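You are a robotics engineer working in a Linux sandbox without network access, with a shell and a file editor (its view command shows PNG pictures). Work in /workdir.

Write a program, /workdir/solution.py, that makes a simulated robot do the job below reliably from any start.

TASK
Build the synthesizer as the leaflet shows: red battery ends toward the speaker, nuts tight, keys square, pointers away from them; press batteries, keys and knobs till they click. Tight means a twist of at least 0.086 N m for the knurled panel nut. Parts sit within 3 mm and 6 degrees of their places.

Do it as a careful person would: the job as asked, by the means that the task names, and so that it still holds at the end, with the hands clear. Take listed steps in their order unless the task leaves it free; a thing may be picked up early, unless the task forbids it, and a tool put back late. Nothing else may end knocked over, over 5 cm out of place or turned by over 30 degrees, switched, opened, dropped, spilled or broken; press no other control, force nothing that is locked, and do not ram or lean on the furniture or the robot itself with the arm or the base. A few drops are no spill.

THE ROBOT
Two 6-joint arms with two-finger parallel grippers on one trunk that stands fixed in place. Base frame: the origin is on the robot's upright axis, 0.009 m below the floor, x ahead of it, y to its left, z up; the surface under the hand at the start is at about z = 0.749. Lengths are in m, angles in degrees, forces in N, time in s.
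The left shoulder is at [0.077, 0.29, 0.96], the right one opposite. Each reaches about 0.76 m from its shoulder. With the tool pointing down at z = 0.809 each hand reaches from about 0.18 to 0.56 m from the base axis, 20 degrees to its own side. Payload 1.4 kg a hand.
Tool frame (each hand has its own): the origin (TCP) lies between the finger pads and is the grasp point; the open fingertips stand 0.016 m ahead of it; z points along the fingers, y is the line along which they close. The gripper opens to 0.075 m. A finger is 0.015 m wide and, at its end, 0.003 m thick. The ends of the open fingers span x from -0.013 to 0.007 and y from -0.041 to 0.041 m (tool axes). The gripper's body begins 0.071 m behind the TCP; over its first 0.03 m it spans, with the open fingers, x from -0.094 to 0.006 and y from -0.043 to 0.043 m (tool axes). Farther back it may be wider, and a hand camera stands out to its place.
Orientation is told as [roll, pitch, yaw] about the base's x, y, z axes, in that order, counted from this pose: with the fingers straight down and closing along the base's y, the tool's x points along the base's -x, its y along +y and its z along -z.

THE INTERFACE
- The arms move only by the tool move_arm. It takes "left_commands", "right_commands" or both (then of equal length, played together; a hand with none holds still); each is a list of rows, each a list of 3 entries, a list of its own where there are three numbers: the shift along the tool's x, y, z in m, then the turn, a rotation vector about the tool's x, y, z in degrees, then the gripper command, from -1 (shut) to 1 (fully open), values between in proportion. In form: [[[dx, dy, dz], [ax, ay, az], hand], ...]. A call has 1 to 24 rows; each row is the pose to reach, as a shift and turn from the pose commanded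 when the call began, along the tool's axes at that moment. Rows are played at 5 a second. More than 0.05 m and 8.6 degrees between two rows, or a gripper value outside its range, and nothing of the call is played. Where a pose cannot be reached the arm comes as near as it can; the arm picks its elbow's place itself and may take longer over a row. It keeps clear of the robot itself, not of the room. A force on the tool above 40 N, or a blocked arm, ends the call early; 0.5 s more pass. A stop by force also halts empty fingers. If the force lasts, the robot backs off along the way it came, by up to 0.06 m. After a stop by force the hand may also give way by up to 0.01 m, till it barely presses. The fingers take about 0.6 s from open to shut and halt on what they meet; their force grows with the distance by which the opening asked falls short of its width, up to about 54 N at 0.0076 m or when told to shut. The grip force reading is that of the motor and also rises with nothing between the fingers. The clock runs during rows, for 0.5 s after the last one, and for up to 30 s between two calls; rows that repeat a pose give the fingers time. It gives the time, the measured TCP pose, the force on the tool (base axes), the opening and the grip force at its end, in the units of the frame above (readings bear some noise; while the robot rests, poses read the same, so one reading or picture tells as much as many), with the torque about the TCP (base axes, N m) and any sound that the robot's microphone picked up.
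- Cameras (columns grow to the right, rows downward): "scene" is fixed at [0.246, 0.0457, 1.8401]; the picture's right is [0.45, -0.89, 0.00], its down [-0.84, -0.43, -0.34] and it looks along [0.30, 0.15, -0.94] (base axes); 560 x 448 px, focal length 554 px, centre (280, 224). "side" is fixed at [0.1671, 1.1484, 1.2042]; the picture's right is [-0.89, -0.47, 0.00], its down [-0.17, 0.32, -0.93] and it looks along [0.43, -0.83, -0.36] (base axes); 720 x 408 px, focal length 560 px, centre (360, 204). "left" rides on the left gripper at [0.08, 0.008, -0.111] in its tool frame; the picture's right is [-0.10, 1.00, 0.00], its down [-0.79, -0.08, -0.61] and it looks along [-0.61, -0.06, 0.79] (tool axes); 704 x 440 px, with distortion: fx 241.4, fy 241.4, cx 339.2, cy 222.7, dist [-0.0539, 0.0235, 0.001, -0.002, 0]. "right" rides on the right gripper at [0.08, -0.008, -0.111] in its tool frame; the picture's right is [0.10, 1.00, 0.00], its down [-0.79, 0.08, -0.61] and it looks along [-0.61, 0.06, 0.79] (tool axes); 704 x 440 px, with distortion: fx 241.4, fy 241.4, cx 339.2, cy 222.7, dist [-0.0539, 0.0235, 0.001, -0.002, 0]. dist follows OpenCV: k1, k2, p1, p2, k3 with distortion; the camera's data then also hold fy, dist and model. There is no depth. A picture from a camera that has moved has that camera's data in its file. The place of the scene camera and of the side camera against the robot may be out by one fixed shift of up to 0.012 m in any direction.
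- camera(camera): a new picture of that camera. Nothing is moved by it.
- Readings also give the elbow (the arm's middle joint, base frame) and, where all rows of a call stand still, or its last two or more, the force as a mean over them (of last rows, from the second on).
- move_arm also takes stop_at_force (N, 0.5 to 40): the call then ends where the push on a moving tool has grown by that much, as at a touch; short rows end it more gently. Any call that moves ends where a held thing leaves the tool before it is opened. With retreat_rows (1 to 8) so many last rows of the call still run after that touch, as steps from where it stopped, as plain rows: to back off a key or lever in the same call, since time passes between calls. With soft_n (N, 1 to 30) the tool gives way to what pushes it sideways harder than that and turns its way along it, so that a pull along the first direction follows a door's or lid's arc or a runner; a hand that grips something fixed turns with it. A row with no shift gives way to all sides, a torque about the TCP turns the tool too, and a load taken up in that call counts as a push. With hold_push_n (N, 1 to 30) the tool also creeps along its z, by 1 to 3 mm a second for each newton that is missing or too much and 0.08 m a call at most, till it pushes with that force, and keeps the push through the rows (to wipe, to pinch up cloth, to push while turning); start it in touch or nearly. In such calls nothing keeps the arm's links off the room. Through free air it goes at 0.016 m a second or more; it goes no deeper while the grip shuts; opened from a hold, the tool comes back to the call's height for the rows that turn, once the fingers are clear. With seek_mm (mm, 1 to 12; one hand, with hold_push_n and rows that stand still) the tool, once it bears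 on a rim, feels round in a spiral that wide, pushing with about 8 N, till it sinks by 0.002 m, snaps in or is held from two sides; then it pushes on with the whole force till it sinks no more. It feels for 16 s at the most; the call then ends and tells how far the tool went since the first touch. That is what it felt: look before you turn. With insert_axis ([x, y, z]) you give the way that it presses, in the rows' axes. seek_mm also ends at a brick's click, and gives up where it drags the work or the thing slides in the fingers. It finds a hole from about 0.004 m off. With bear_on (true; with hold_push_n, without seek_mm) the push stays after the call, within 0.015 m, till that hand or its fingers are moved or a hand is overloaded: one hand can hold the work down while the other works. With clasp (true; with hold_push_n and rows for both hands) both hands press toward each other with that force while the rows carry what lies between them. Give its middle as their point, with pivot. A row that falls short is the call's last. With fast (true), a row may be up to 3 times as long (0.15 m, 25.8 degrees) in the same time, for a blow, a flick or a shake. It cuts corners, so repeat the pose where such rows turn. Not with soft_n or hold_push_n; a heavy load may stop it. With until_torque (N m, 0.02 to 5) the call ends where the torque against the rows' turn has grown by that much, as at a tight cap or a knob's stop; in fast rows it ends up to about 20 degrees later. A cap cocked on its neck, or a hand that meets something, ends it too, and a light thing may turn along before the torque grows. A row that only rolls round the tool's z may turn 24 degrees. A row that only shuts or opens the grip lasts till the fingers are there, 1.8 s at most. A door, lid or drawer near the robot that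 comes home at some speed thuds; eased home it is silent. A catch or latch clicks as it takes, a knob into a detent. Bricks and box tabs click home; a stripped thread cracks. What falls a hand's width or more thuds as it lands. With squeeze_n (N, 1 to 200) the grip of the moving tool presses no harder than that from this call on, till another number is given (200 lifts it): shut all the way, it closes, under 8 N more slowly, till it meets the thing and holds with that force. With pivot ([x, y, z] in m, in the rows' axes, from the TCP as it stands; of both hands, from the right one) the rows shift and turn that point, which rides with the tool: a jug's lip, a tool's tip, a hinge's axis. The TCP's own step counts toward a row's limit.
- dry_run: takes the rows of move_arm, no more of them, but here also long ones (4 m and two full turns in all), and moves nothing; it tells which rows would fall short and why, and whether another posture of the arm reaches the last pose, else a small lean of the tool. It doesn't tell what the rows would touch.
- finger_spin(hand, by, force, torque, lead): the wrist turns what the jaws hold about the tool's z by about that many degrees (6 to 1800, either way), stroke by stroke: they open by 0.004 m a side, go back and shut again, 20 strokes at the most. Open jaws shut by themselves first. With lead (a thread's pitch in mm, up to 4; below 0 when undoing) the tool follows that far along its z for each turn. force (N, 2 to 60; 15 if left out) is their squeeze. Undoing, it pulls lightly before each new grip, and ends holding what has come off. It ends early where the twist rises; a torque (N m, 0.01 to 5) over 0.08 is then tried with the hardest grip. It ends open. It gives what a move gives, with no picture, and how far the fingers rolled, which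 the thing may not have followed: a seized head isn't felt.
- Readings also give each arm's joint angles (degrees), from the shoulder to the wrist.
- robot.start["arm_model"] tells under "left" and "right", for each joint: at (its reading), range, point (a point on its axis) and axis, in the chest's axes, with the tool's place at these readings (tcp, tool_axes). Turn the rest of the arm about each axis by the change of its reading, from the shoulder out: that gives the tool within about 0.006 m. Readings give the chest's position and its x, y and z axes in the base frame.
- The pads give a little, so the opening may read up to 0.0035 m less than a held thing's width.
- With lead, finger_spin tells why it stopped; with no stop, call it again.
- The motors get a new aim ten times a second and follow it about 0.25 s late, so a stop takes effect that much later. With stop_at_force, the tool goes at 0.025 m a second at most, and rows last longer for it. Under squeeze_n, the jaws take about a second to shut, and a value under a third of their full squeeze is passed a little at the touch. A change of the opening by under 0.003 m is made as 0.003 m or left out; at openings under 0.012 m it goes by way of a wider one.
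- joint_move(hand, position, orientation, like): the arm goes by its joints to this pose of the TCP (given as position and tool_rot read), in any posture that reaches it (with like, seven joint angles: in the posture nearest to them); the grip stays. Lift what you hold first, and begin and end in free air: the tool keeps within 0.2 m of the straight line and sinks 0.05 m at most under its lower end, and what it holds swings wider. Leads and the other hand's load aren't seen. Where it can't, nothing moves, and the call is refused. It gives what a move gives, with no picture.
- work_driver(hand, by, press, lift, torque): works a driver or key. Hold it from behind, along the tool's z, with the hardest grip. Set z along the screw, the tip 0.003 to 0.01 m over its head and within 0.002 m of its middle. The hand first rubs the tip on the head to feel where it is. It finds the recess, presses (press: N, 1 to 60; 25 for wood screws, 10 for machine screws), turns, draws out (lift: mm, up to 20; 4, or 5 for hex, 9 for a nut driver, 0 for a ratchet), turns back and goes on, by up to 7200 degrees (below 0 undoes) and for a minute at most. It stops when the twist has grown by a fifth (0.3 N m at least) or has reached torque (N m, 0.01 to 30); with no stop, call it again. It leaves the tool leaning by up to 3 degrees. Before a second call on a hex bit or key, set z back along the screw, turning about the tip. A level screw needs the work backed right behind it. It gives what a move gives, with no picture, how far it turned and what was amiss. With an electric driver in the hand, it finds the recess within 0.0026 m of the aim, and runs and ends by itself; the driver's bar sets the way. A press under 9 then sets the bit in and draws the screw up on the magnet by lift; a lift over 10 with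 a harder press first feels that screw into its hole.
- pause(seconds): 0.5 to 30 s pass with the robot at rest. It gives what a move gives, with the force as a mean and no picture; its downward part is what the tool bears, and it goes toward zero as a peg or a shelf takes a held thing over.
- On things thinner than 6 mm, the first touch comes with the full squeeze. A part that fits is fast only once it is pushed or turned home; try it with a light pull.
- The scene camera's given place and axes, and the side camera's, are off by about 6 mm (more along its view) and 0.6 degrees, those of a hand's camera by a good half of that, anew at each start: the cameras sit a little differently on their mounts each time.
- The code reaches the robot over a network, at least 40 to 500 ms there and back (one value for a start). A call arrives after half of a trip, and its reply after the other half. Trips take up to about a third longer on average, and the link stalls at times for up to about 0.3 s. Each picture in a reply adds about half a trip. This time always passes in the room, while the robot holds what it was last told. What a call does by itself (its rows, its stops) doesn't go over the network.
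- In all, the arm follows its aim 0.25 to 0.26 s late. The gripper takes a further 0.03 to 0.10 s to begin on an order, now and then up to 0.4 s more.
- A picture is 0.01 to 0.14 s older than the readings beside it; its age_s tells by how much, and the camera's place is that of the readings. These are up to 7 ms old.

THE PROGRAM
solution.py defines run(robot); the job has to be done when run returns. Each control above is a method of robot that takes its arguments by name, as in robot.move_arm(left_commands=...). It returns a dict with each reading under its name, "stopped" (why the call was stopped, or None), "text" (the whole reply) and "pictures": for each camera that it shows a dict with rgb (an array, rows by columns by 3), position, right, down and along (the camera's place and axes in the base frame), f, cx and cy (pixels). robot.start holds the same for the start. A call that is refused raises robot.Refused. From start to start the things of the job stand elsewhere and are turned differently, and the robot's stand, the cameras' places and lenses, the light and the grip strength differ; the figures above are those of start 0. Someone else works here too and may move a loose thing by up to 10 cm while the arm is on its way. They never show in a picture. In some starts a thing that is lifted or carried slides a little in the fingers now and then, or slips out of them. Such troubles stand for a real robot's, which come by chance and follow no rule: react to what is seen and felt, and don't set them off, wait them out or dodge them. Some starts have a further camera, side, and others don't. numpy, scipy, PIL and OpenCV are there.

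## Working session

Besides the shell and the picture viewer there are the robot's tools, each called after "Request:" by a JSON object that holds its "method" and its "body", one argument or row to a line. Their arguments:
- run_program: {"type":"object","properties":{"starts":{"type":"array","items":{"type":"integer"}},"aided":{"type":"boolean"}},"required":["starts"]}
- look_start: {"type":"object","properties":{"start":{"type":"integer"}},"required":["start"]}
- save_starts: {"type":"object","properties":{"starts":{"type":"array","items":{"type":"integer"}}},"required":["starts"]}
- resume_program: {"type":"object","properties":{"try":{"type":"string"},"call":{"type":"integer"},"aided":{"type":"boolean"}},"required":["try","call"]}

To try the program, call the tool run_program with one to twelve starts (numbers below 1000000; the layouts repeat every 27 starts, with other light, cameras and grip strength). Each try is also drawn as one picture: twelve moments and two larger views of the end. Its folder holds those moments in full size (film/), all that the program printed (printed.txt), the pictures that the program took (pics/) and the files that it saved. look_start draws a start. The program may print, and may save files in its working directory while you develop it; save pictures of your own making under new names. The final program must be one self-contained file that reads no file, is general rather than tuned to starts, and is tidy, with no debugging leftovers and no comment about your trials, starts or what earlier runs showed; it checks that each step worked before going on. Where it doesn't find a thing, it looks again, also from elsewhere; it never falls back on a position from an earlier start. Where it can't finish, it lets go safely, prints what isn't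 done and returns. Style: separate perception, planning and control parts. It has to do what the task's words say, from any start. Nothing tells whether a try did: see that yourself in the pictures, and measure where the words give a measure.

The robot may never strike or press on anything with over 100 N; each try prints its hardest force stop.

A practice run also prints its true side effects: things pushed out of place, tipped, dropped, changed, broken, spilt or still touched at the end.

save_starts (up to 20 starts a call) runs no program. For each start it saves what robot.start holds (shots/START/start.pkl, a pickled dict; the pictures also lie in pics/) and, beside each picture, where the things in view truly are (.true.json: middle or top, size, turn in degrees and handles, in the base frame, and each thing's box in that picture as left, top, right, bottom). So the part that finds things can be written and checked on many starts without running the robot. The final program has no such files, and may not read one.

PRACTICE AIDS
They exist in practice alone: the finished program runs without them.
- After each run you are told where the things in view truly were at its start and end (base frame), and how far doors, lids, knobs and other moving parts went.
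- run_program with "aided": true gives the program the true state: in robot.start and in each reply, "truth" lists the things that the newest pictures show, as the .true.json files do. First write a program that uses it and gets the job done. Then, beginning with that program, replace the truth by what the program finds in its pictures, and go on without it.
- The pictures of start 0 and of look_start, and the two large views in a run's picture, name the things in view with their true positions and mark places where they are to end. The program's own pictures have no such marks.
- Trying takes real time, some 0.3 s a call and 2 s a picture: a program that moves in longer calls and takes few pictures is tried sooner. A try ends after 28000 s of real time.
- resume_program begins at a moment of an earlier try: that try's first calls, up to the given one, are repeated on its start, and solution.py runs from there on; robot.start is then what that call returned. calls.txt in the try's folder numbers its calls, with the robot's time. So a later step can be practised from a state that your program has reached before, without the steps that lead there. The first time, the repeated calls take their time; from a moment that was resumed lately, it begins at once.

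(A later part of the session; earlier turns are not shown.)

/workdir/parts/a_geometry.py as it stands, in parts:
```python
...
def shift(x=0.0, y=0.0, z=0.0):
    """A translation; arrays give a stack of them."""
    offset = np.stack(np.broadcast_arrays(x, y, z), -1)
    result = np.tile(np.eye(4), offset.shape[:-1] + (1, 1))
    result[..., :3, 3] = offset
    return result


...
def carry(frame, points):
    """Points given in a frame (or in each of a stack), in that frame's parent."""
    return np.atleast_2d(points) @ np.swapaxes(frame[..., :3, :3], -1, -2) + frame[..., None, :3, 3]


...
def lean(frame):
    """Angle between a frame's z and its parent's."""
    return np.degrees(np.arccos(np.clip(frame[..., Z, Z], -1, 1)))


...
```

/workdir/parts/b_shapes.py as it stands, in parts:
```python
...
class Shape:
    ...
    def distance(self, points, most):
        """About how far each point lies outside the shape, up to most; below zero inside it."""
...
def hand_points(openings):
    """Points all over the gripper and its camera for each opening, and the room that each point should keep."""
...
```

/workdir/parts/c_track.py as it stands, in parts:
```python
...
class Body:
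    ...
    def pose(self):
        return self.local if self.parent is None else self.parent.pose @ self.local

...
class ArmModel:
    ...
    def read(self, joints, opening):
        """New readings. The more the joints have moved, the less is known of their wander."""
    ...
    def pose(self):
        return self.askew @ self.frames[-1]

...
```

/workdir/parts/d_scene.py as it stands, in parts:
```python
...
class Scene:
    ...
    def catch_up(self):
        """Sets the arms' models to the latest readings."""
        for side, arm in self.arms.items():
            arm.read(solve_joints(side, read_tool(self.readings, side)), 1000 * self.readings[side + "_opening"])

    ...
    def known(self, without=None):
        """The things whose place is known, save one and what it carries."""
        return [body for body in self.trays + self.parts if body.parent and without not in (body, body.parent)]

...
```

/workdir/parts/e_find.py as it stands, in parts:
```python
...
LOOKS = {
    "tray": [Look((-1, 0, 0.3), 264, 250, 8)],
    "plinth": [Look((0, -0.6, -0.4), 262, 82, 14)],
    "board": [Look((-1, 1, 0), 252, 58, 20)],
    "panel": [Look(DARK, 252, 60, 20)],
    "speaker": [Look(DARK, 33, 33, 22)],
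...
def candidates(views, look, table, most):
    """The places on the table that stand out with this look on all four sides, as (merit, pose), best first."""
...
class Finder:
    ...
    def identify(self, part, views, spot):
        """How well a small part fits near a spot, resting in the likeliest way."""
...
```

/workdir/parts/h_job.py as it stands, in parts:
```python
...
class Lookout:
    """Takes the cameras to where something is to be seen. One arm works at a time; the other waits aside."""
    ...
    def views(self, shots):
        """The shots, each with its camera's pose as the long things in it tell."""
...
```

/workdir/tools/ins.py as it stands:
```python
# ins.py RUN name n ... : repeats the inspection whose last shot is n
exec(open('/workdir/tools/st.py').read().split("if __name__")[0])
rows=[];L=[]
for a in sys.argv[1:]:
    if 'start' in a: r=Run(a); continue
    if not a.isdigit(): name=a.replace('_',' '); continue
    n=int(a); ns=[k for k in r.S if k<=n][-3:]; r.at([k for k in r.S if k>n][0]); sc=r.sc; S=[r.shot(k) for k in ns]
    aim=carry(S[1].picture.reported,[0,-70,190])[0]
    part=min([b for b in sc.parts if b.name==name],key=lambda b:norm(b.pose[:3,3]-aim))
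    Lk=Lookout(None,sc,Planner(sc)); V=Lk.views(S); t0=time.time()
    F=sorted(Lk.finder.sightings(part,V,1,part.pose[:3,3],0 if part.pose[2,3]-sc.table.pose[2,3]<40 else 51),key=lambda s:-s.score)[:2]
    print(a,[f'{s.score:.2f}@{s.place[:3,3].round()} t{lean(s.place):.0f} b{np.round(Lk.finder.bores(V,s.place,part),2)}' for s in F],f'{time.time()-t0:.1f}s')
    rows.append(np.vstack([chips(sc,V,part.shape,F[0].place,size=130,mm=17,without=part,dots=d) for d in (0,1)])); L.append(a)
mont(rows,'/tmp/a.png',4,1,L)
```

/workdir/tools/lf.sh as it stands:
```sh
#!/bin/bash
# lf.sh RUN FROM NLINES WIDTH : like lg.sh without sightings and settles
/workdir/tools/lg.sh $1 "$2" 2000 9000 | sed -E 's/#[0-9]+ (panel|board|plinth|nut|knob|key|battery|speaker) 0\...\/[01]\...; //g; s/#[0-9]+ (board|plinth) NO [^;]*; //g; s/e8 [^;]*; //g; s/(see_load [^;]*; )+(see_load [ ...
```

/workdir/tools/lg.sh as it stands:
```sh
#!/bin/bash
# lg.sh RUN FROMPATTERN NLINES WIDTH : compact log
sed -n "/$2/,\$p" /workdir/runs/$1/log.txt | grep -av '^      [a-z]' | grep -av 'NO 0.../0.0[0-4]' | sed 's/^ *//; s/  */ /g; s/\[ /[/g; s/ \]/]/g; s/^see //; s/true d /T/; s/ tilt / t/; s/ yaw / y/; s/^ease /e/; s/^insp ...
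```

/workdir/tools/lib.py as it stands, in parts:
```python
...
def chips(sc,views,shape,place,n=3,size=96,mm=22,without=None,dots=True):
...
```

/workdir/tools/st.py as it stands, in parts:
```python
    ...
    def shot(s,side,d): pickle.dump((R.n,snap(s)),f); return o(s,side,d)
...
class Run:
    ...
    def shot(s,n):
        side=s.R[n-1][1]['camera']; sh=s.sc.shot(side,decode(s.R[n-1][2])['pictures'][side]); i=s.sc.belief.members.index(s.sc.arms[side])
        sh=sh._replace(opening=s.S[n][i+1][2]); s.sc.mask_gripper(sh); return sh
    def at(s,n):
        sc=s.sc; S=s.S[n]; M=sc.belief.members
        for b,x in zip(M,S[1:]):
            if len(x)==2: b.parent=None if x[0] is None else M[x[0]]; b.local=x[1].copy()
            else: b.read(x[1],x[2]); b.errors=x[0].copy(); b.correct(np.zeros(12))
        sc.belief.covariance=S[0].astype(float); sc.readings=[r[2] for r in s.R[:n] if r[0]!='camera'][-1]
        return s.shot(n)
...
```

Request:
{"method": "run_program", "body": {
  "starts": [1,6,9,20,0,2,12,22],
  "aided": true
}}

```text
start 1: the program ran to its end; ended at 2712 s after 1287 calls; force stops 0; side effects: none; picture: runs/018_start1/film.png
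truly, at the start (base frame, m): synthesizer plinth middle [0.47, 0.173, 0.775], turned -15.0 degrees; speaker middle [0.555, 0.404, 0.76], turned 165.0 degrees; circuit board middle [0.675, 0.399, 0.768], turned -111.0 degrees; front panel middle [0.574, -0.118, 0.762], turned -101.0 degrees; battery middle [0.544, 0.566, 0.757], turned 64.0 degrees; battery middle [0.457, 0.389, 0.757], turned -177.0 degrees; knurled panel nut middle [0.35, -0.159, 0.757], turned -2.0 degrees; knurled panel nut middle [0.336, -0.047, 0.75], turned 86.0 degrees; key cap middle [0.522, -0.093, 0.757], turned 119.0 degrees; key cap middle [0.402, 0.06, 0.752], turned 64.0 degrees; key cap middle [0.528, -0.043, 0.757], turned 105.0 degrees; key cap middle [0.486, -0.152, 0.757], turned -101.0 degrees; key cap middle [0.476, -0.201, 0.757], turned -101.0 degrees; red knob middle [0.503, 0.049, 0.751], turned 175.0 degrees; yellow knob middle [0.269, -0.109, 0.75], turned -107.0 degrees; green knob middle [0.468, -0.06, 0.758], turned -65.0 degrees
truly, at the end (base frame, m): synthesizer plinth middle [0.34, 0.228, 0.775], turned -91.0 degrees; speaker middle [0.34, 0.161, 0.77], turned 33.0 degrees; circuit board middle [0.34, 0.229, 0.796], turned -91.0 degrees; front panel middle [0.34, 0.229, 0.795], turned -91.0 degrees; battery middle [0.341, 0.298, 0.771], turned -91.0 degrees; battery middle [0.34, 0.236, 0.772], turned -90.0 degrees; knurled panel nut middle [0.338, 0.11, 0.803], turned 115.0 degrees; knurled panel nut middle [0.433, 0.313, 0.75], turned 1.0 degrees; key cap middle [0.326, 0.229, 0.806], turned -180.0 degrees; key cap middle [0.327, 0.309, 0.805], turned 179.0 degrees; key cap middle [0.326, 0.269, 0.806], turned 179.0 degrees; key cap middle [0.325, 0.189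, 0.806], turned 179.0 degrees; key cap middle [0.325, 0.149, 0.806], turned -1.0 degrees; red knob middle [0.354, 0.289, 0.806], turned -89.0 degrees; yellow knob middle [0.353, 0.249, 0.806], turned -90.0 degrees; green knob middle [0.353, 0.209, 0.806], turned -88.0 degrees
SKIPPED nut
SKIPPED nut

start 6: the program ran to its end; ended at 880 s after 349 calls; force stops 0; side effects: none; picture: runs/018_start6/film.png
truly, at the start (base frame, m): synthesizer plinth middle [0.48, 0.292, 0.768], turned 66.0 degrees; speaker middle [0.261, 0.473, 0.745], turned -27.0 degrees; circuit board middle [0.543, 0.682, 0.763], turned -84.0 degrees; front panel middle [0.659, 0.027, 0.755], turned -83.0 degrees; battery middle [0.301, 0.526, 0.742], turned -37.0 degrees; battery middle [0.463, 0.485, 0.75], turned 132.0 degrees; knurled panel nut middle [0.407, 0.059, 0.743], turned 96.0 degrees; knurled panel nut middle [0.498, -0.043, 0.75], turned -179.0 degrees; key cap middle [0.567, 0.116, 0.75], turned -83.0 degrees; key cap middle [0.573, 0.067, 0.75], turned -83.0 degrees; key cap middle [0.579, 0.017, 0.75], turned -83.0 degrees; key cap middle [0.586, -0.033, 0.75], turned -83.0 degrees; key cap middle [0.592, -0.082, 0.75], turned -83.0 degrees; red knob middle [0.366, -0.073, 0.743], turned -134.0 degrees; yellow knob middle [0.534, -0.108, 0.751], turned 41.0 degrees; green knob middle [0.506, 0.044, 0.751], turned 147.0 degrees
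truly, at the end (base frame, m): synthesizer plinth middle [0.325, 0.273, 0.768], turned -90.0 degrees; speaker middle [0.326, 0.205, 0.763], turned -106.0 degrees; circuit board middle [0.325, 0.272, 0.789], turned -90.0 degrees; front panel middle [0.503, -0.03, 0.745], turned -25.0 degrees; battery middle [0.325, 0.343, 0.765], turned -90.0 degrees; battery middle [0.325, 0.281, 0.766], turned -90.0 degrees; knurled panel nut middle [0.396, 0.056, 0.743], turned 67.0 degrees; knurled panel nut middle [0.488, -0.06, 0.75], turned 178.0 degrees; key cap middle [0.383, -0.016, 0.742], turned -25.0 degrees; key cap middle [0.432, -0.039, 0.75], turned -25.0 degrees; key cap middle [0.47, -0.056, 0.75], turned -25.0 degrees; key cap middle [0.516, -0.078, 0.75], turned -25.0 degrees; key cap middle [0.558, -0.1, 0.75], turned -42.0 degrees; red knob middle [0.366, -0.073, 0.743], turned -134.0 degrees; yellow knob middle [0.531, -0.11, 0.751], turned 42.0 degrees; green knob middle [0.406, -0.038, 0.744], turned 94.0 degrees
Stopped: the front panel can't be brought home. Not done: front panel, nut, nut, red knob, yellow knob, green knob, blue knob, key, key, key, key, key

start 9: the program ran to its end; ended at 775 s after 360 calls; force stops 0; side effects: none; picture: runs/018_start9/film.png
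truly, at the start (base frame, m): synthesizer plinth middle [0.383, 0.135, 0.769], turned 154.0 degrees; speaker middle [0.401, 0.417, 0.746], turned 10.0 degrees; circuit board middle [0.662, 0.419, 0.761], turned -112.0 degrees; front panel middle [0.634, -0.188, 0.755], turned -93.0 degrees; battery middle [0.382, 0.301, 0.743], turned 140.0 degrees; battery middle [0.436, 0.51, 0.751], turned 13.0 degrees; knurled panel nut middle [0.527, -0.109, 0.75], turned 116.0 degrees; knurled panel nut middle [0.34, -0.147, 0.742], turned -1.0 degrees; key cap middle [0.395, -0.033, 0.742], turned 46.0 degrees; key cap middle [0.466, -0.036, 0.742], turned -159.0 degrees; key cap middle [0.554, -0.162, 0.75], turned 70.0 degrees; key cap middle [0.568, -0.059, 0.75], turned -17.0 degrees; key cap middle [0.539, -0.329, 0.745], turned -19.0 degrees; red knob middle [0.321, -0.045, 0.744], turned 80.0 degrees; yellow knob middle [0.453, -0.274, 0.752], turned 151.0 degrees; green knob middle [0.499, -0.325, 0.744], turned -80.0 degrees
truly, at the end (base frame, m): synthesizer plinth middle [0.336, 0.137, 0.769], turned -90.0 degrees; speaker middle [0.337, 0.069, 0.764], turned 34.0 degrees; circuit board middle [0.336, 0.137, 0.79], turned -90.0 degrees; front panel middle [0.532, -0.183, 0.745], turned -112.0 degrees; battery middle [0.336, 0.145, 0.765], turned -90.0 degrees; battery middle [0.337, 0.207, 0.765], turned -91.0 degrees; knurled panel nut middle [0.513, -0.101, 0.751], turned 54.0 degrees; knurled panel nut middle [0.34, -0.147, 0.742], turned -1.0 degrees; key cap middle [0.395, -0.033, 0.742], turned 46.0 degrees; key cap middle [0.466, -0.036, 0.742], turned -159.0 degrees; key cap middle [0.499, -0.153, 0.75], turned 68.0 degrees; key cap middle [0.54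, -0.054, 0.75], turned -22.0 degrees; key cap middle [0.539, -0.329, 0.745], turned -19.0 degrees; red knob middle [0.321, -0.045, 0.744], turned 80.0 degrees; yellow knob middle [0.45, -0.273, 0.752], turned 150.0 degrees; green knob middle [0.499, -0.325, 0.744], turned -80.0 degrees
Stopped: the front panel can't be brought home. Not done: front panel, nut, nut, red knob, yellow knob, green knob, blue knob, key, key, key, key, key

start 20: the program ran to its end; ended at 938 s after 447 calls; force stops 1, the hardest at 40 N; side effects: none; picture: runs/018_start20/film.png
truly, at the start (base frame, m): synthesizer plinth middle [0.384, 0.247, 0.768], turned -157.0 degrees; speaker middle [0.507, 0.469, 0.753], turned -111.0 degrees; circuit board middle [0.608, 0.439, 0.755], turned -87.0 degrees; front panel middle [0.649, 0.006, 0.754], turned -87.0 degrees; battery middle [0.373, 0.689, 0.742], turned -174.0 degrees; battery middle [0.335, 0.459, 0.742], turned -81.0 degrees; knurled panel nut middle [0.485, -0.072, 0.749], turned 55.0 degrees; knurled panel nut middle [0.418, -0.008, 0.749], turned -103.0 degrees; key cap middle [0.565, 0.102, 0.749], turned -87.0 degrees; key cap middle [0.581, 0.063, 0.749], turned -131.0 degrees; key cap middle [0.57, 0.002, 0.749], turned -87.0 degrees; key cap middle [0.572, -0.048, 0.749], turned -87.0 degrees; key cap middle [0.588, -0.084, 0.749], turned 40.0 degrees; red knob middle [0.347, 0.01, 0.743], turned 30.0 degrees; yellow knob middle [0.502, 0.017, 0.751], turned -121.0 degrees; green knob middle [0.33, 0.109, 0.743], turned -113.0 degrees
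truly, at the end (base frame, m): synthesizer plinth middle [0.304, 0.279, 0.768], turned -90.0 degrees; speaker middle [0.304, 0.21, 0.763], turned 110.0 degrees; circuit board middle [0.304, 0.278, 0.789], turned -90.0 degrees; front panel middle [0.593, -0.008, 0.75], turned -66.0 degrees; battery middle [0.304, 0.349, 0.764], turned -90.0 degrees; battery middle [0.304, 0.287, 0.764], turned -91.0 degrees; knurled panel nut middle [0.485, -0.072, 0.749], turned 55.0 degrees; knurled panel nut middle [0.418, -0.008, 0.749], turned -103.0 degrees; key cap middle [0.511, 0.085, 0.749], turned -65.0 degrees; key cap middle [0.515, 0.045, 0.749], turned -83.0 degrees; key cap middle [0.527, -0.013, 0.749], turned -57.0 degrees; key cap middle [0.567, -0.055, 0.749], turned -85.0 degrees; key cap middle [0.579, -0.085, 0.749], turned 33.0 degrees; red knob middle [0.347, 0.01, 0.743], turned 30.0 degrees; yellow knob middle [0.502, 0.017, 0.751], turned -121.0 degrees; green knob middle [0.33, 0.109, 0.743], turned -113.0 degrees
Stopped: the front panel can't be brought home. Not done: front panel, nut, nut, red knob, yellow knob, green knob, blue knob, key, key, key, key, key

start 0: the program ran to its end; ended at 350 s after 155 calls; force stops 0; side effects: none; picture: runs/018_start0/film.png
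truly, at the start (base frame, m): synthesizer plinth middle [0.487, 0.237, 0.782], turned 44.0 degrees; speaker middle [0.47, 0.462, 0.767], turned -3.0 degrees; circuit board middle [0.67, 0.607, 0.776], turned 97.0 degrees; front panel middle [0.611, -0.097, 0.769], turned -98.0 degrees; battery middle [0.419, 0.572, 0.756], turned -27.0 degrees; battery middle [0.529, 0.625, 0.767], turned 77.0 degrees; knurled panel nut middle [0.439, 0.051, 0.764], turned -71.0 degrees; knurled panel nut middle [0.516, 0.058, 0.756], turned 105.0 degrees; key cap middle [0.541, -0.069, 0.764], turned 7.0 degrees; key cap middle [0.536, -0.102, 0.764], turned -100.0 degrees; key cap middle [0.405, 0.077, 0.756], turned -139.0 degrees; key cap middle [0.554, -0.032, 0.764], turned 61.0 degrees; key cap middle [0.564, 0.047, 0.761], turned -159.0 degrees; red knob middle [0.327, -0.02, 0.757], turned 86.0 degrees; yellow knob middle [0.41, -0.142, 0.765], turned 109.0 degrees; green knob middle [0.508, -0.137, 0.765], turned -87.0 degrees
truly, at the end (base frame, m): synthesizer plinth middle [0.295, -0.019, 0.791], turned -90.0 degrees; speaker middle [0.47, 0.462, 0.767], turned -3.0 degrees; circuit board middle [0.67, 0.607, 0.776], turned 97.0 degrees; front panel middle [0.611, -0.097, 0.769], turned -98.0 degrees; battery middle [0.419, 0.572, 0.756], turned -27.0 degrees; battery middle [0.529, 0.625, 0.767], turned 77.0 degrees; knurled panel nut middle [0.439, 0.051, 0.764], turned -71.0 degrees; knurled panel nut middle [0.516, 0.058, 0.756], turned 105.0 degrees; key cap middle [0.541, -0.069, 0.764], turned 7.0 degrees; key cap middle [0.536, -0.102, 0.764], turned -100.0 degrees; key cap middle [0.405, 0.077, 0.756], turned -139.0 degrees; key cap middle [0.554,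 -0.032, 0.764], turned 61.0 degrees; key cap middle [0.564, 0.047, 0.761], turned -159.0 degrees; red knob middle [0.329, -0.02, 0.757], turned 86.0 degrees; yellow knob middle [0.41, -0.142, 0.765], turned 109.0 degrees; green knob middle [0.508, -0.137, 0.765], turned -87.0 degrees
Stopped: the plinth isn't to be found. Not done: battery, battery, speaker, circuit board, front panel, nut, nut, red knob, yellow knob, green knob, blue knob, key, key, key, key, key

start 2: the program ran to its end; ended at 2250 s after 921 calls; force stops 0; side effects: none; picture: runs/018_start2/film.png
truly, at the start (base frame, m): synthesizer plinth middle [0.43, 0.248, 0.771], turned 30.0 degrees; speaker middle [0.391, 0.537, 0.756], turned 42.0 degrees; circuit board middle [0.487, 0.593, 0.768], turned -85.0 degrees; front panel middle [0.539, -0.019, 0.758], turned -90.0 degrees; battery middle [0.407, 0.699, 0.753], turned -91.0 degrees; battery middle [0.255, 0.564, 0.745], turned -111.0 degrees; knurled panel nut middle [0.331, 0.03, 0.753], turned 33.0 degrees; knurled panel nut middle [0.412, -0.04, 0.753], turned 176.0 degrees; key cap middle [0.466, 0.066, 0.753], turned -82.0 degrees; key cap middle [0.459, 0.032, 0.753], turned -90.0 degrees; key cap middle [0.457, -0.071, 0.753], turned 129.0 degrees; key cap middle [0.466, -0.157, 0.749], turned 2.0 degrees; key cap middle [0.459, -0.118, 0.753], turned -90.0 degrees; red knob middle [0.34, -0.076, 0.754], turned 13.0 degrees; yellow knob middle [0.327, -0.116, 0.754], turned 178.0 degrees; green knob middle [0.367, -0.135, 0.754], turned -172.0 degrees
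truly, at the end (base frame, m): synthesizer plinth middle [0.29, 0.271, 0.771], turned -91.0 degrees; speaker middle [0.288, 0.202, 0.766], turned -71.0 degrees; circuit board middle [0.29, 0.27, 0.792], turned -91.0 degrees; front panel middle [0.29, 0.27, 0.791], turned -91.0 degrees; battery middle [0.291, 0.341, 0.768], turned -92.0 degrees; battery middle [0.29, 0.279, 0.768], turned -92.0 degrees; knurled panel nut middle [0.292, 0.388, 0.799], turned 25.0 degrees; knurled panel nut middle [0.287, 0.153, 0.799], turned 84.0 degrees; key cap middle [0.278, 0.35, 0.802], turned -1.0 degrees; key cap middle [0.277, 0.31, 0.802], turned 178.0 degrees; key cap middle [0.276, 0.27, 0.802], turned -1.0 degrees; key cap middle [0.274, 0.19, 0.802], turned -1.0 degrees; key cap middle [0.275, 0.23, 0.802], turned -1.0 degrees; red knob middle [0.304, 0.33, 0.802], turned -92.0 degrees; yellow knob middle [0.303, 0.29, 0.802], turned -91.0 degrees; green knob middle [0.303, 0.25, 0.802], turned -93.0 degrees

start 12: the program ran to its end; ended at 2712 s after 1158 calls; force stops 0; side effects: none; picture: runs/018_start12/film.png
truly, at the start (base frame, m): synthesizer plinth middle [0.431, 0.119, 0.782], turned -179.0 degrees; speaker middle [0.346, 0.389, 0.759], turned -85.0 degrees; circuit board middle [0.629, 0.314, 0.779], turned -104.0 degrees; front panel middle [0.529, -0.258, 0.768], turned -105.0 degrees; battery middle [0.552, 0.329, 0.764], turned -131.0 degrees; battery middle [0.406, 0.307, 0.756], turned 78.0 degrees; knurled panel nut middle [0.221, -0.246, 0.755], turned 179.0 degrees; knurled panel nut middle [0.372, -0.201, 0.763], turned 75.0 degrees; key cap middle [0.504, -0.138, 0.763], turned -68.0 degrees; key cap middle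 [0.465, -0.189, 0.763], turned -105.0 degrees; key cap middle [0.452, -0.238, 0.763], turned -105.0 degrees; key cap middle [0.439, -0.286, 0.763], turned -105.0 degrees; key cap middle [0.426, -0.334, 0.763], turned -105.0 degrees; red knob middle [0.392, -0.065, 0.758], turned 160.0 degrees; yellow knob middle [0.295, -0.164, 0.758], turned -99.0 degrees; green knob middle [0.417, -0.177, 0.765], turned -69.0 degrees
truly, at the end (base frame, m): synthesizer plinth middle [0.316, 0.112, 0.782], turned -110.0 degrees; speaker middle [0.294, 0.047, 0.777], turned -75.0 degrees; circuit board middle [0.316, 0.111, 0.803], turned -110.0 degrees; front panel middle [0.316, 0.112, 0.802], turned -110.0 degrees; battery middle [0.34, 0.178, 0.778], turned -110.0 degrees; battery middle [0.319, 0.119, 0.778], turned -111.0 degrees; knurled panel nut middle [0.276, 0.001, 0.81], turned 96.0 degrees; knurled panel nut middle [0.356, 0.223, 0.81], turned 48.0 degrees; key cap middle [0.33, 0.191, 0.812], turned -20.0 degrees; key cap middle [0.316, 0.154, 0.812], turned 71.0 degrees; key cap middle [0.303, 0.116, 0.812], turned 160.0 degrees; key cap middle [0.289, 0.078, 0.812], turned 160.0 degrees; key cap middle [0.276, 0.041, 0.812], turned -110.0 degrees; red knob middle [0.348, 0.164, 0.812], turned -110.0 degrees; yellow knob middle [0.335, 0.126, 0.812], turned -111.0 degrees; green knob middle [0.322, 0.088, 0.812], turned -109.0 degrees

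start 22: the program ran to its end; ended at 2914 s after 1244 calls; force stops 1, the hardest at 43 N; side effects: sy cap3 is still touched; picture: runs/018_start22/film.png
truly, at the start (base frame, m): synthesizer plinth middle [0.495, 0.123, 0.764], turned -4.0 degrees; speaker middle [0.621, 0.51, 0.745], turned 134.0 degrees; circuit board middle [0.74, 0.313, 0.761], turned -117.0 degrees; front panel middle [0.65, -0.243, 0.751], turned -105.0 degrees; battery middle [0.535, 0.284, 0.746], turned -53.0 degrees; battery middle [0.694, 0.388, 0.746], turned -151.0 degrees; knurled panel nut middle [0.442, -0.315, 0.746], turned -78.0 degrees; knurled panel nut middle [0.356, -0.111, 0.738], turned 34.0 degrees; key cap middle [0.602, -0.08, 0.738], turned 157.0 degrees; key cap middle [0.619, -0.15, 0.746], turned 113.0 degrees; key cap middle [0.572, -0.222, 0.746], turned -105.0 degrees; key cap middle [0.56, -0.27, 0.746], turned -105.0 degrees; key cap middle [0.547, -0.319, 0.746], turned -105.0 degrees; red knob middle [0.418, -0.236, 0.747], turned 13.0 degrees; yellow knob middle [0.455, -0.255, 0.747], turned -67.0 degrees; green knob middle [0.438, -0.185, 0.747], turned 71.0 degrees
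truly, at the end (base frame, m): synthesizer plinth middle [0.424, 0.096, 0.764], turned -117.0 degrees; speaker middle [0.392, 0.036, 0.759], turned 171.0 degrees; circuit board middle [0.424, 0.095, 0.785], turned -117.0 degrees; front panel middle [0.424, 0.096, 0.784], turned -117.0 degrees; battery middle [0.428, 0.103, 0.76], turned -117.0 degrees; battery middle [0.456, 0.158, 0.76], turned -117.0 degrees; knurled panel nut middle [0.37, -0.01, 0.792], turned 168.0 degrees; knurled panel nut middle [0.478, 0.201, 0.792], turned -98.0 degrees; key cap middle [0.448, 0.173, 0.794], turned 153.0 degrees; key cap middle [0.429, 0.137, 0.794], turned -26.0 degrees; key cap middle [0.412, 0.098, 0.831], turned -117.0 degrees; key cap middle [0.54, -0.262, 0.746], turned -117.0 degrees; key cap middle [0.518, -0.307, 0.746], turned -117.0 degrees; red knob middle [0.463, 0.143, 0.795], turned -118.0 degrees; yellow knob middle [0.444, 0.107, 0.795], turned -117.0 degrees; green knob middle [0.426, 0.071, 0.795], turned -116.0 degrees
CRASH
```

```bash
cd /workdir; rm -rf runs/0*/pics; grep -ah '^mem' runs/018*/log.txt; tools/lg.sh 018_start0 'bring_plinth' 9 330; echo; tools/lf.sh 018_start9 'install front' 14 260; echo; tools/lf.sh 018_start20 'install front' 16 260
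```

```text
mem 287 cpu 148 calls 155 time 349.6
mem 310 cpu 264 calls 1287 time 2712.4
mem 282 cpu 134 calls 1158 time 2711.8
mem 271 cpu 98 calls 921 time 2249.9
mem 268 cpu 65 calls 447 time 938.0
mem 269 cpu 135 calls 1244 time 2913.7
mem 270 cpu 152 calls 349 time 880.2
mem 268 cpu 72 calls 360 time 775.2

> bring_plinth 25 #2 t4; 
> inspect plinth #2 t4; 
> survey #2 t4; long_thing True left tray in table [610.8 505.4 0.] [-5.7 0. 0.]; long_thing True plinth in table [488.8 231.4 0.] [43.8 0. 0.]; long_thing True circuit board in table [674.8 600. 16.2] [97.4 6.3 2.7]; long_thing True right tray in table [522.8 -76.8 0.] [-7. 0. 0.]; long_thing True front panel in table [616.9 -1
> pick plinth Move(0.3 left w21 t5 x8 final to [304. -24. 754.] -90) #50 t118; #52 plinth 0.71/0.41; #54 plinth 0.67/0.40; grip 20.4 ; 
> lay plinth Move(0.3 left w21 t5 x8 final to [304. -24. 754.] -90) #57 t131; #60 plinth 0.70/0.43; see_load [0.2 0.1 0.3 -0. -0.4 0.3]; e5 [-0.6 0.5 13.8] ; 
> inspect plinth #63 t146; long_thing False plinth in None [252. -15.7 0.] [150. 0. 0.]; 
> survey #69 t155; long_thing False plinth in None [584. 360.2 0.] [108. 0. 0.]; long_thing False plinth in None [584. 360.2 0.] [108. 0. 0.]; sight speaker 0 0.82@474,455,t1 0.21@275,89,t60; sight battery 0 0.84@423,565,t1 0.72@537,621,t7 -0.09@499,-141,t0; sight red knob 0 0.31@436,556,t90 0.08@266,22,t90; sight red knob 14 0.
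> survey #110 t220; long_thing False plinth in None [588. 364.6 0.] [108. 0. 0.]; long_thing False plinth in None [760. 452.2 0.] [135. 0. 0.]; sight speaker 0 0.80@474,455,t0 0.16@297,-99,t0; sight battery 0 0.88@423,564,t1 0.72@537,620,t7 0.15@672,698,t9; sight red knob 0 0.32@438,558,t30 0.13@268,95,t0; sight red knob 14 0.40


> inspect front panel #200; in table [641.8 -189. 19.8] [-92.7 0. 0.1][T[7.8 -1. 3.5] y0.3 t0]; 
> drag front panel Move(3.3 right w0 t35 x61 relay to [630. -188. 757.] -100) #207; e3 [1.9 -0.3 2.6] ; 
> inspect front panel #217; in table [615.9 -187.9 18.2] [-96.8 1. 13.4][T[7.9 -0.9 2.9] y0.2 t13]; 
> pick front panel Move(6.1 right w58 t0 x60 final) #223; grip 57.2 ; 
> fit front panel Move(6.1 right w58 t0 x60 final) #235; 
!! fit Setback out of reach #235; 
> lay front panel Move(0.0 right w58 t0 x60 relay to [616. -189. 755.] -97) #236; L [-0.8 -0. 1.6 -0.3 -0.7 -0.]; e5 [0.4 0.9 1.6] ; 
> inspect front panel #241; in table [613.9 -188.2 17.9] [-95.6 0.6 13.6][T[7.9 -2.2 3.6] y0.4 t13]; 
> pick front panel Move(10.0 right w58 t0 x60 final) #247; grip 57.2 ; 
> fit front panel Move(10.0 right w58 t0 x60 final) #258; 
!! fit Setback out of reach #258; 
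> lay front panel Move(0.0 right w58 t0 x60 relay to [614. -188. 755.] -96) #259; L [-1.3 0.1 1.1 0.1 -0.4 -0.9]; e5 [-1. -1.1 1.7] ; 
> inspect front panel #264; in table [610.6 -188.4 17.1] [-94.2 0.2 13.8][T[8.6 -2.4 3.7] y-0.2 t13]; 


> inspect front panel #248; in table [652.8 5.7 17.] [-87.2 -0.1 0.1][T[3.8 -0.3 0.8] y-0.2 t0]; 
> drag front panel Move(6.9 left w0 t45 x-63 relay to [641. 4. 753.] -80) #254; e3 [1.5 0.6 4.5] ; 
> inspect front panel #265; in table [632.6 2.3 18.3] [-79.4 -1.6 12.6][T[3.6 0.3 2.1] y0.6 t12]; 
> drag front panel Move(16.2 left w0 t35 x-63 relay to [621. -1. 752.] -73) #271; e3 [2.1 0.4 2.1] ; 
> inspect front panel #283; sight key 0 0.79@550,56,t1 0.60@539,94,t0; sight key 0 0.63@550,57,t2 0.60@567,0,t0; in table [607.5 -2.5 13.6] [-73.7 -2.7 0.3][T[4.5 -0.5 1.4] y0.3 t3]; 
> pick front panel Move(10.0 left w58 t45 x14 final) #289; grip 57.1 ; 
> fit front panel Move(10.0 left w58 t45 x14 final) #301; 
!! fit Displaced the plinth isn't where it was #303; 
> lay front panel Move(0.0 left w58 t45 x14 relay to [608. -2. 750.] -74) #304; L [2. 0. 1.1 -0.2 0.7 -0.4]; e5 [1.9 -0.5 3.3] ; 
> bring_plinth 60 #309; 
> inspect plinth #309; in table [308.3 278.3 0.] [-90. 0. 0.][T[4.3 -0.7 1.3] y0.0 t0]; 
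> inspect front panel #315; in table [608.9 -3.1 13.9] [-73.6 -2.6 0.3][T[3.9 -0.1 1.7] y0.4 t3]; 
> pick front panel Move(9.1 left w58 t45 x14 final) #321; grip 57.1 ; 
> fit front panel Move(9.1 left w58 t45 x14 final) #333; 
!! fit Displaced the plinth isn't where it was #335; 
```

```bash
cd /workdir && grep -a -m3 'sight red' runs/018_start0/log.txt; tools/lf.sh 018_start6 'install front' 9 230; python tools/st.py 018_start20 303 289 018_start0 60 018_start9 223
```

```text
     sight red knob 0 0.31@544,640,t43 0.28@437,559,t30
     sight red knob 14 0.41@541,636,t42 0.30@437,560,t30
     sight red knob 0 0.31@436,556,t90 0.08@266,22,t90

> inspect front panel #207; in table [646.7 29.2 17.7] [-82.6 0.1 0.3][T[-12.3 2.2 5.1] y0.4 t0]; 
> drag front panel Move(5.4 left w0 t40 x-83 relay to [635. 27. 759.] -76) #213; e3 [3.3 -1.2 4.5] ; 
> inspect front panel #225; sight nut 0 0.73@614,45,t11 0.73@613,45,t12; in table [607.6 21.2 14.3] [-82.4 0.1 12.1][T[-11.4 2.2 5.7] y0.6 t12]; 
> drag front panel Move(15.9 left w0 t30 x-62 relay to [596. 19. 753.] -76) #231; e3 [1.9 -1.8 3.4] ; 
> inspect front panel #243; sight nut 0 0.42@591,44,t180 0.38@582,82,t0; sight nut 40 0.25@580,82,t0 0.17@589,45,t90; sight key 0 0.60@550,16,t1 0.56@540,65,t1; sight key 0 0.70@532,116,t2 0.65@540,65,t3; sight key 0 0.67@526,111,
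> drag front panel Move(15.9 left w0 t35 x-62 relay to [577. 16. 750.] -71) #249; e3 [0.8 -2.7 3.4] ; 
> inspect front panel #260; sight nut 0 0.40@570,42,t180 0.35@553,75,t0; sight nut 40 0.26@568,44,t90 0.00@486,88,t90; sight key 0 0.83@514,56,t1 0.78@531,10,t0; sight key 0 0.71@498,104,t0 0.71@531,10,t0; sight key 0 0.71@531,10,
> drag front panel Move(15.7 left w0 t30 x-62 relay to [559. 12. 749.] -63) #266; e3 [4.9 -3.5 6.2] ; 
```

View /tmp/a.png

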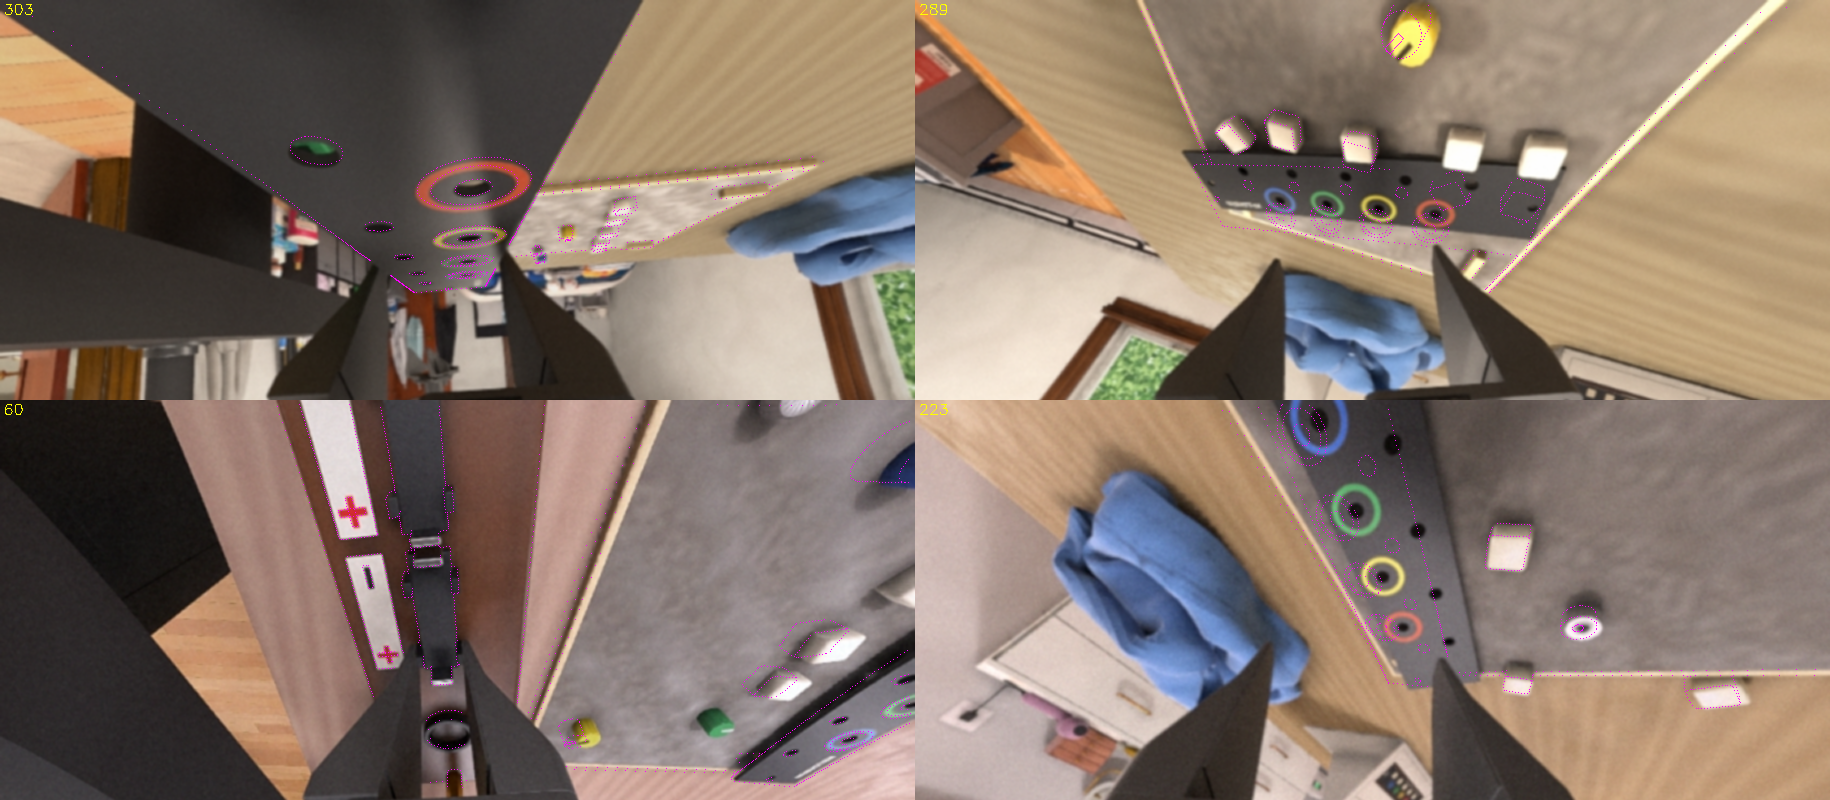

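```bash
cd /workdir && cat > /tmp/t.py <<'E'
exec(open('/workdir/tools/st.py').read().split("if __name__")[0])
r=Run('018_start0'); ns=list(r.S)[:20]; r.at(list(r.S)[21]); sc=r.sc; S=[r.shot(k) for k in ns]
Lk=Lookout(None,sc,None); V=Lk.views(S); p=sc.knobs[0]; p.parent=None
print([(round(m,2),s[:2,3].round()) for m,s in candidates(V,LOOKS['red knob'][0],sc.table.pose,6)])
sp=sc.table.pose@shift(332,-24); s=Lk.finder.identify(p,V,sp); print(s.score,s.place[:3,3],lean(s.place))
cv2.imwrite('/tmp/a.png',chips(sc,V,p.shape,s.place,8,150,30,p)[...,::-1])
E
python /tmp/t.py; tools/lf.sh 018_start1 'install nut' 26 250
```

```text
[(np.float32(0.58), array([438., 555.])), (np.float32(0.5), array([542., 644.])), (np.float32(0.35), array([328., -26.])), (np.float32(0.31), array([480., 172.])), (np.float32(0.27), array([474., 195.])), (np.float32(0.26), array([671., 622.]))]
0.5325924794032528 [323.03 -25.15 762.84] 0.046485449607813645

> inspect nut #339; sight nut 0 0.68@323,-51,t90 0.57@323,-51,t90; in table [323.1 -51.4 8.4] [-173.4 89.9 12.][T[-12.9 -4.4 6.5] y100.6 t90]; 
> pick nut Move(5.3 right w18 t50 x-9 relay to [292. 12. 755.] 120) #345; # 348 OOR; 
!! pick Setback something is in the arm's way #348; 
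> inspect nut #350; sight nut 0 0.61@323,-51,t90 0.51@323,-51,t90; in table [323.3 -51.1 8.1] [168.2 89.8 -6.3][T[-12.7 -4.1 6.1] y82.2 t90]; 
> pick nut Move(5.6 left w18 t70 x-11 relay to [424. 300. 755.] 90) #359; grip 14.6 ; 
> lay nut Move(5.6 left w18 t70 x-11 relay to [424. 300. 755.] 90) #368; L [0.3 0. 1.4 -0. 1.3 0.3]; e5 [0.6 -0.6 0.4] ; 
> inspect nut #373; sight nut 0 0.48@424,310,t90 0.43@424,310,t90; in table [424.4 309.6 8.4] [90.7 89.8 -0.5][T[-8.6 -3.4 6.5] y89.7 t90]; 
> pick nut Move(4.3 left w18 t50 x-9 relay to [436. 288. 755.] -60) #379; 
!! pick Setback the fingers don't get down #385; 
> inspect nut #387; sight nut 0 0.34@422,307,t90 0.29@422,307,t90; sight nut 51 0.39@343,252,t0 0.38@345,214,t90; in table [343.2 251.9 61.7] [11.7 -0.2 -0.][T[-89.8 -61.1 59.7] y10.7 t90]; 
> pick nut Move(0.2 left w18 t0 x0 final to [333. 344. 809.] 45) #394; grip 4.7 ; 
!! pick Setback the nut isn't well between the fingers #400; 
> inspect nut #402; sight nut 0 0.32@418,307,t90 0.26@419,308,t90; sight nut 51 0.39@343,173,t0 0.39@347,168,t90; in table [342.6 173. 61.2] [4.1 -0. -0.1][T[-90.4 -140. 59.3] y3.1 t90]; 
> pick nut Move(0.3 left w18 t0 x0 final to [334. 343. 809.] -30) #408; grip 4.7 ; 
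!! pick Setback the nut isn't well between the fingers #415; 
> inspect nut #417; sight nut 0 0.29@417,306,t90 0.21@418,307,t90; sight nut 51 0.47@344,280,t90 0.45@342,206,t90; in table [343.8 280.1 63.3] [-132.7 90. 2.][T[-89.2 -32.9 61.4] y-133.7 t90]; 
> pick nut Move(4.6 left w18 t40 x-8 relay to [424. 300. 755.] 90) #423; #425 nut NO 0.30/0.60; 
!! pick Setback the nut isn't where it was #425; 
> inspect nut #427; sight nut 0 0.36@407,360,t51 0.30@420,309,t0; sight nut 51 0.34@341,247,t90 0.31@343,288,t90; in table [406.6 360.1 4.3] [-3.8 51.2 4.3][T[-26.4 47.1 2.4] y-4.8 t90]; sits False [-15.9 73. -56.9 -35.1 43.7 78.2] [T[-26.4 47.1 2.4]
> pick nut Move(4.9 left w18 t50 x-9 relay to [436. 288. 755.] -60) #433; #435 nut NO 0.27/0.73; 
!! pick Setback the nut isn't where it was #435; 
> inspect nut #437; sight nut 0 0.25@423,311,t90 0.16@423,360,t0; sight nut 51 0.35@345,251,t90 0.34@345,290,t90; in table [344.8 251.2 63.] [-50.6 89.9 -164.8][T[-88.2 -61.8 61.1] y-51.6 t90]; 
> pick nut Move(4.4 left w18 t50 x-9 relay to [424. 300. 755.] 90) #443; #448 nut NO 0.27/0.67; 
!! pick Setback the nut isn't under the hand #448; 
!! install Lost the nut can't be brought home #450; 
```

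View /tmp/a.png

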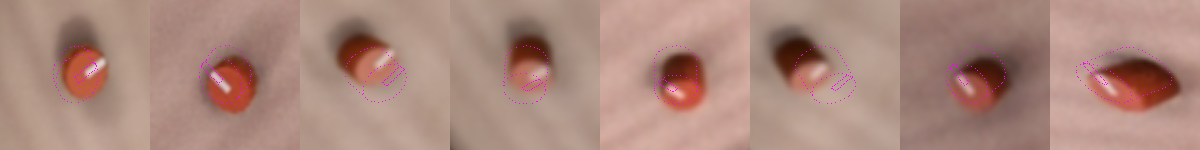

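```bash
cd /workdir && python tools/ins.py 018_start1 nut 345 379 394 408; grep -a -A12 'pick nut Move(4.3' runs/018_start1/log.txt | cut -c1-100 | grep -a ease; tools/lf.sh 018_start22 'install front' 200 200 | grep -a -B1 '^!!' | head -40
```

```text
345 ['0.54@[323. -52. 756.] t90 b[0.41 0.  ]', '0.28@[ 314. -127.  756.] t50 b[-0.29  0.  ]'] 3.7s
379 ['0.33@[424. 310. 756.] t90 b[ 0.09 -0.05]', '0.27@[591. 369. 765.] t90 b[-0.32  0.  ]'] 2.9s
394 ['0.46@[345. 214. 811.] t90 b[0.65 0.  ]', '0.38@[346. 211. 811.] t90 b[0.29 0.  ]'] 3.6s
408 ['0.32@[346. 245. 811.] t90 b[-0.24  0.  ]', '0.31@[342. 290. 810.] t0 b[-0.19  0.  ]'] 3.4s
   ease 8 [ 3.1 -0.3 11.4] 
   ease 8 [ 4.8 -0.3 14.4] 
> pick nut Move(31.4 right w18 t0 x0 final to [361. -16. 797.] 31) #525; 
!! pick Setback the fingers don't get down #533; 
--
> pick nut Move(29.4 right w18 t0 x0 final to [361. -16. 797.] -29) #541; 
!! pick Setback the fingers don't get down #549; 
--
> fit green knob Move(1.3 right w18 t0 x0 final to [398. 76. 799.] -105) #833; L [-1.1 0.3 -1.3 0.2 -0.2 0.3]; e2 [1.8 1.6 12.7] o0; L [-1. 0.3 -1.4 -0. -0.7 0.2]; e2 [1.9 1.8 12.5] o1.4; L [-1.1 0.3 
!! fit Setback the green knob doesn't go onto its seat #872; 
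--
> lay key Move(3.5 right w18 t30 x-6 relay to [340. -84. 743.] 30) #1017; # 1018 the held thing left the tool; the commanded pose is now the []; 
!! lay Setback stopped in row 14 (right hand): the held thing left the tool; the commanded pose is now the measured one #1018; 
--
> fit key Move(1.1 left w18 t0 x0 final to [390. 140. 800.] 165) #1043; L [6.2 0.2 3.8 0.4 -28.5 0.1]; # 1050 ['left hand out of reach, approached as far as the arm can: row 12 (row 12: joint 4 at its
!! press Setback stopped in row 4 (left hand): the force on the tool passed its limit at 43 N (the readings are from after the stop); the commanded pose is now the measured one #1078; 
--
> pick key Move(0.9 left w18 t0 x0 final to [389. 141. 800.] 165) #1115; 
!! pick Setback the fingers don't get down #1125; 
--
> fit key Move(0.9 left w18 t10 x0 final to [389. 141. 800.] 75) #1150; #1152 panel NO 0.13/0.62; 
!! fit Displaced the plinth isn't where it was #1152; 
```

View /tmp/a.png

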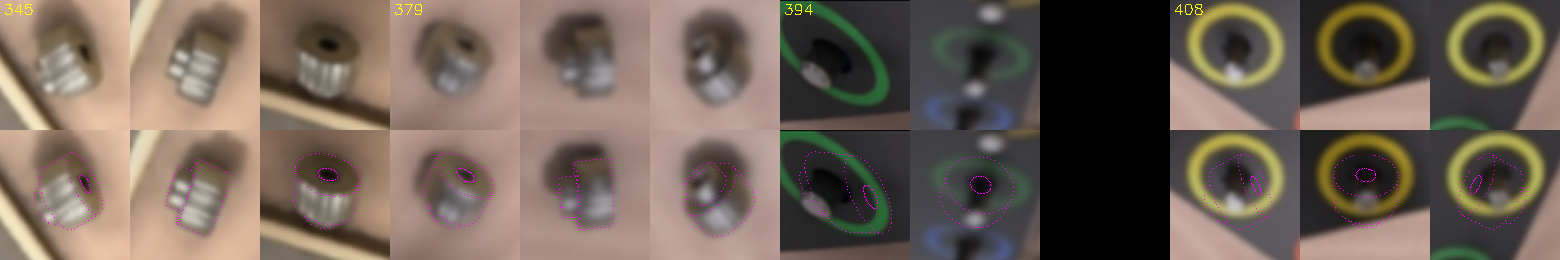

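```bash
cd /workdir && cat > tools/blk.py <<'E'
# blk.py RUN n : hand pose after call n and its nearest points to things
exec(open('/workdir/tools/st.py').read().split("if __name__")[0])
for a in sys.argv[1:]:
    if 'start' in a: r=Run(a); continue
    n=int(a); k=[k for k in r.S if k<n][-1]; sh=r.at(k); sc=r.sc; sc.readings=r.R[n-1][2]; sc.catch_up(); arm=sc.arms[sh.side]; T=arm.pose
    P,_=hand_points(arm.opening); W=carry(T,P); G={'table':W[:,2]-sc.table.pose[2,3]}
    for i,b in enumerate(sc.known()): G[b.name+str(i)]=b.shape.distance(carry(inv(b.pose),W),40)
    print(n,sh.side,T[:3,3].round(),'x',T[:3,0],'z',T[:3,2],arm.reading.round(),sc.readings[sh.side+'_wrist_force'],sc.readings[sh.side+'_ft_torque'])
    for nm,g in G.items():
        if g.min()<30: print('   ',nm,*[f'{g[m].min():.1f}@{P[m][g[m].argmin()].round()}' for m in (P[:,2]>-20,P[:,2]<-20)])
E
python tools/blk.py 018_start1 385 018_start22 533 1125; tools/lf.sh 018_start22 'install green' 3 900 | tail -1; tools/lf.sh 018_start22 '#1018' 9 800
```

```text
385 left [427. 318. 777.] x [ 0.01 -0.75  0.66] z [ 0.03 -0.66 -0.75] [ 25.  55.  92.  49.  38. -58.] [-0.6, 0.1, 5.8] [0.68, -0.06, 0.02]
    table 14.6@[-5. 16. 14.] 19.8@[-94.  43. -71.]
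    left tray0 11.0@[-23. -15.  -6.] 12.5@[-94. -43. -71.]
    circuit board6 40.0@[ 6. 15. 14.] 28.6@[  6.  36. -46.]
    front panel7 40.0@[ 6. 15. 14.] 28.0@[  6.  36. -46.]
    nut9 4.4@[-5. 15. 14.] 27.0@[-16.  25. -22.]
533 right [ 441. -321.  760.] x [-0.74  0.67 -0.01] z [ 0.02 -0.   -1.  ] [-6. 47. 91. 41.  1. 39.] [0.8, 0.4, 0.9] [0.02, -0.05, 0.03]
    table 9.3@[  6. -17.  14.] 45.6@[  5. -26. -22.]
    right tray1 1.6@[ 6. 15. 14.] 37.6@[  5. -26. -22.]
    nut8 4.1@[  6. -15.  14.] 31.4@[  5. -26. -22.]
    key17 32.9@[-29.  20. -13.] 26.6@[-37.  23. -22.]
1125 left [349. -93. 762.] x [0.86 0.51 0.01] z [-0.02  0.05 -1.  ] [-59.  64.  56.  62.  -0.  90.] [0.2, 0.1, 5.2] [0.08, 0.03, 0.04]
    table 10.2@[-5. 17. 14.] 46.1@[-37.  23. -22.]
    key16 -0.5@[ -5. -15.  14.] 33.6@[-16.  25. -22.]
> pick green knob Move(1.3 right w18 t0 x0 final to [398. 76. 799.] -105) #825; grip 16.9 ; 

!! lay Setback stopped in row 14 (right hand): the held thing left the tool; the commanded pose is now the measured one #1018; 
> inspect key #1021; sight key 0 0.64@265,-83,t0; in table [265.2 -82.6 6.5] [66.8 0. 0.2][T[-4.8 -4.6 4.9] y88.8 t0]; 
> pick key Move(1.1 left w18 t0 x0 final to [390. 140. 800.] 165) #1029; grip 17.3 ; 
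> fit key Move(1.1 left w18 t0 x0 final to [390. 140. 800.] 165) #1043; L [6.2 0.2 3.8 0.4 -28.5 0.1]; # 1050 ['left hand out of reach, approached as far as the arm can: row 12 (row 12: joint 4 at its end (1 is at the shoulder); short by 0.009 m and 1.0 degrees)']; # 1052 ['left hand out of reach, approached as far as the arm can: row 1 (row 1: joint 4 at its end (1 is at the shoulder); short by 0.005 m and 3.0 degrees)']; # 1053 ['left hand out of reach, approached as far as the arm can: row 1 (row 1: joint 4 at its end (1 is at the shoulder); short by 0.004 m and 2.0 degrees)']; L [0.6 0.2 0.9 0.1 -2.7 -0.5]; e2 [9.3 -3.3 10.3] o0; L [6. 0.4 4.1 1.5 -28.4 -0.2]; # 1066 ['left hand out of reach, approached as far as the arm can: row 13 (row 13: joint 4 at its end (1 is at the shoulder); s
!! press Setback stopped in row 4 (left hand): the force on the tool passed its limit at 43 N (the readings are from after the stop); the commanded pose is now the measured one #1078; 
> lay key Move(0.0 left w18 t0 x0 relay to [266. -80. 742.] 67) #1079; L [-0.1 -0. 1.6 0. 0.3 -0.]; e5 [8. -23.4 1.4] ; 
> inspect key #1086; sight key 0 0.65@270,-100,t0 0.23@148,-169,t90; in table [270.4 -100. 6.3] [-22.1 0. 0.2][T[-4.6 -3. 4.9] y-0.1 t0]; 
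> pick key Move(2.5 right w18 t0 x0 relay to [340. -84. 743.] -60) #1096; grip 17.3 ; 
```

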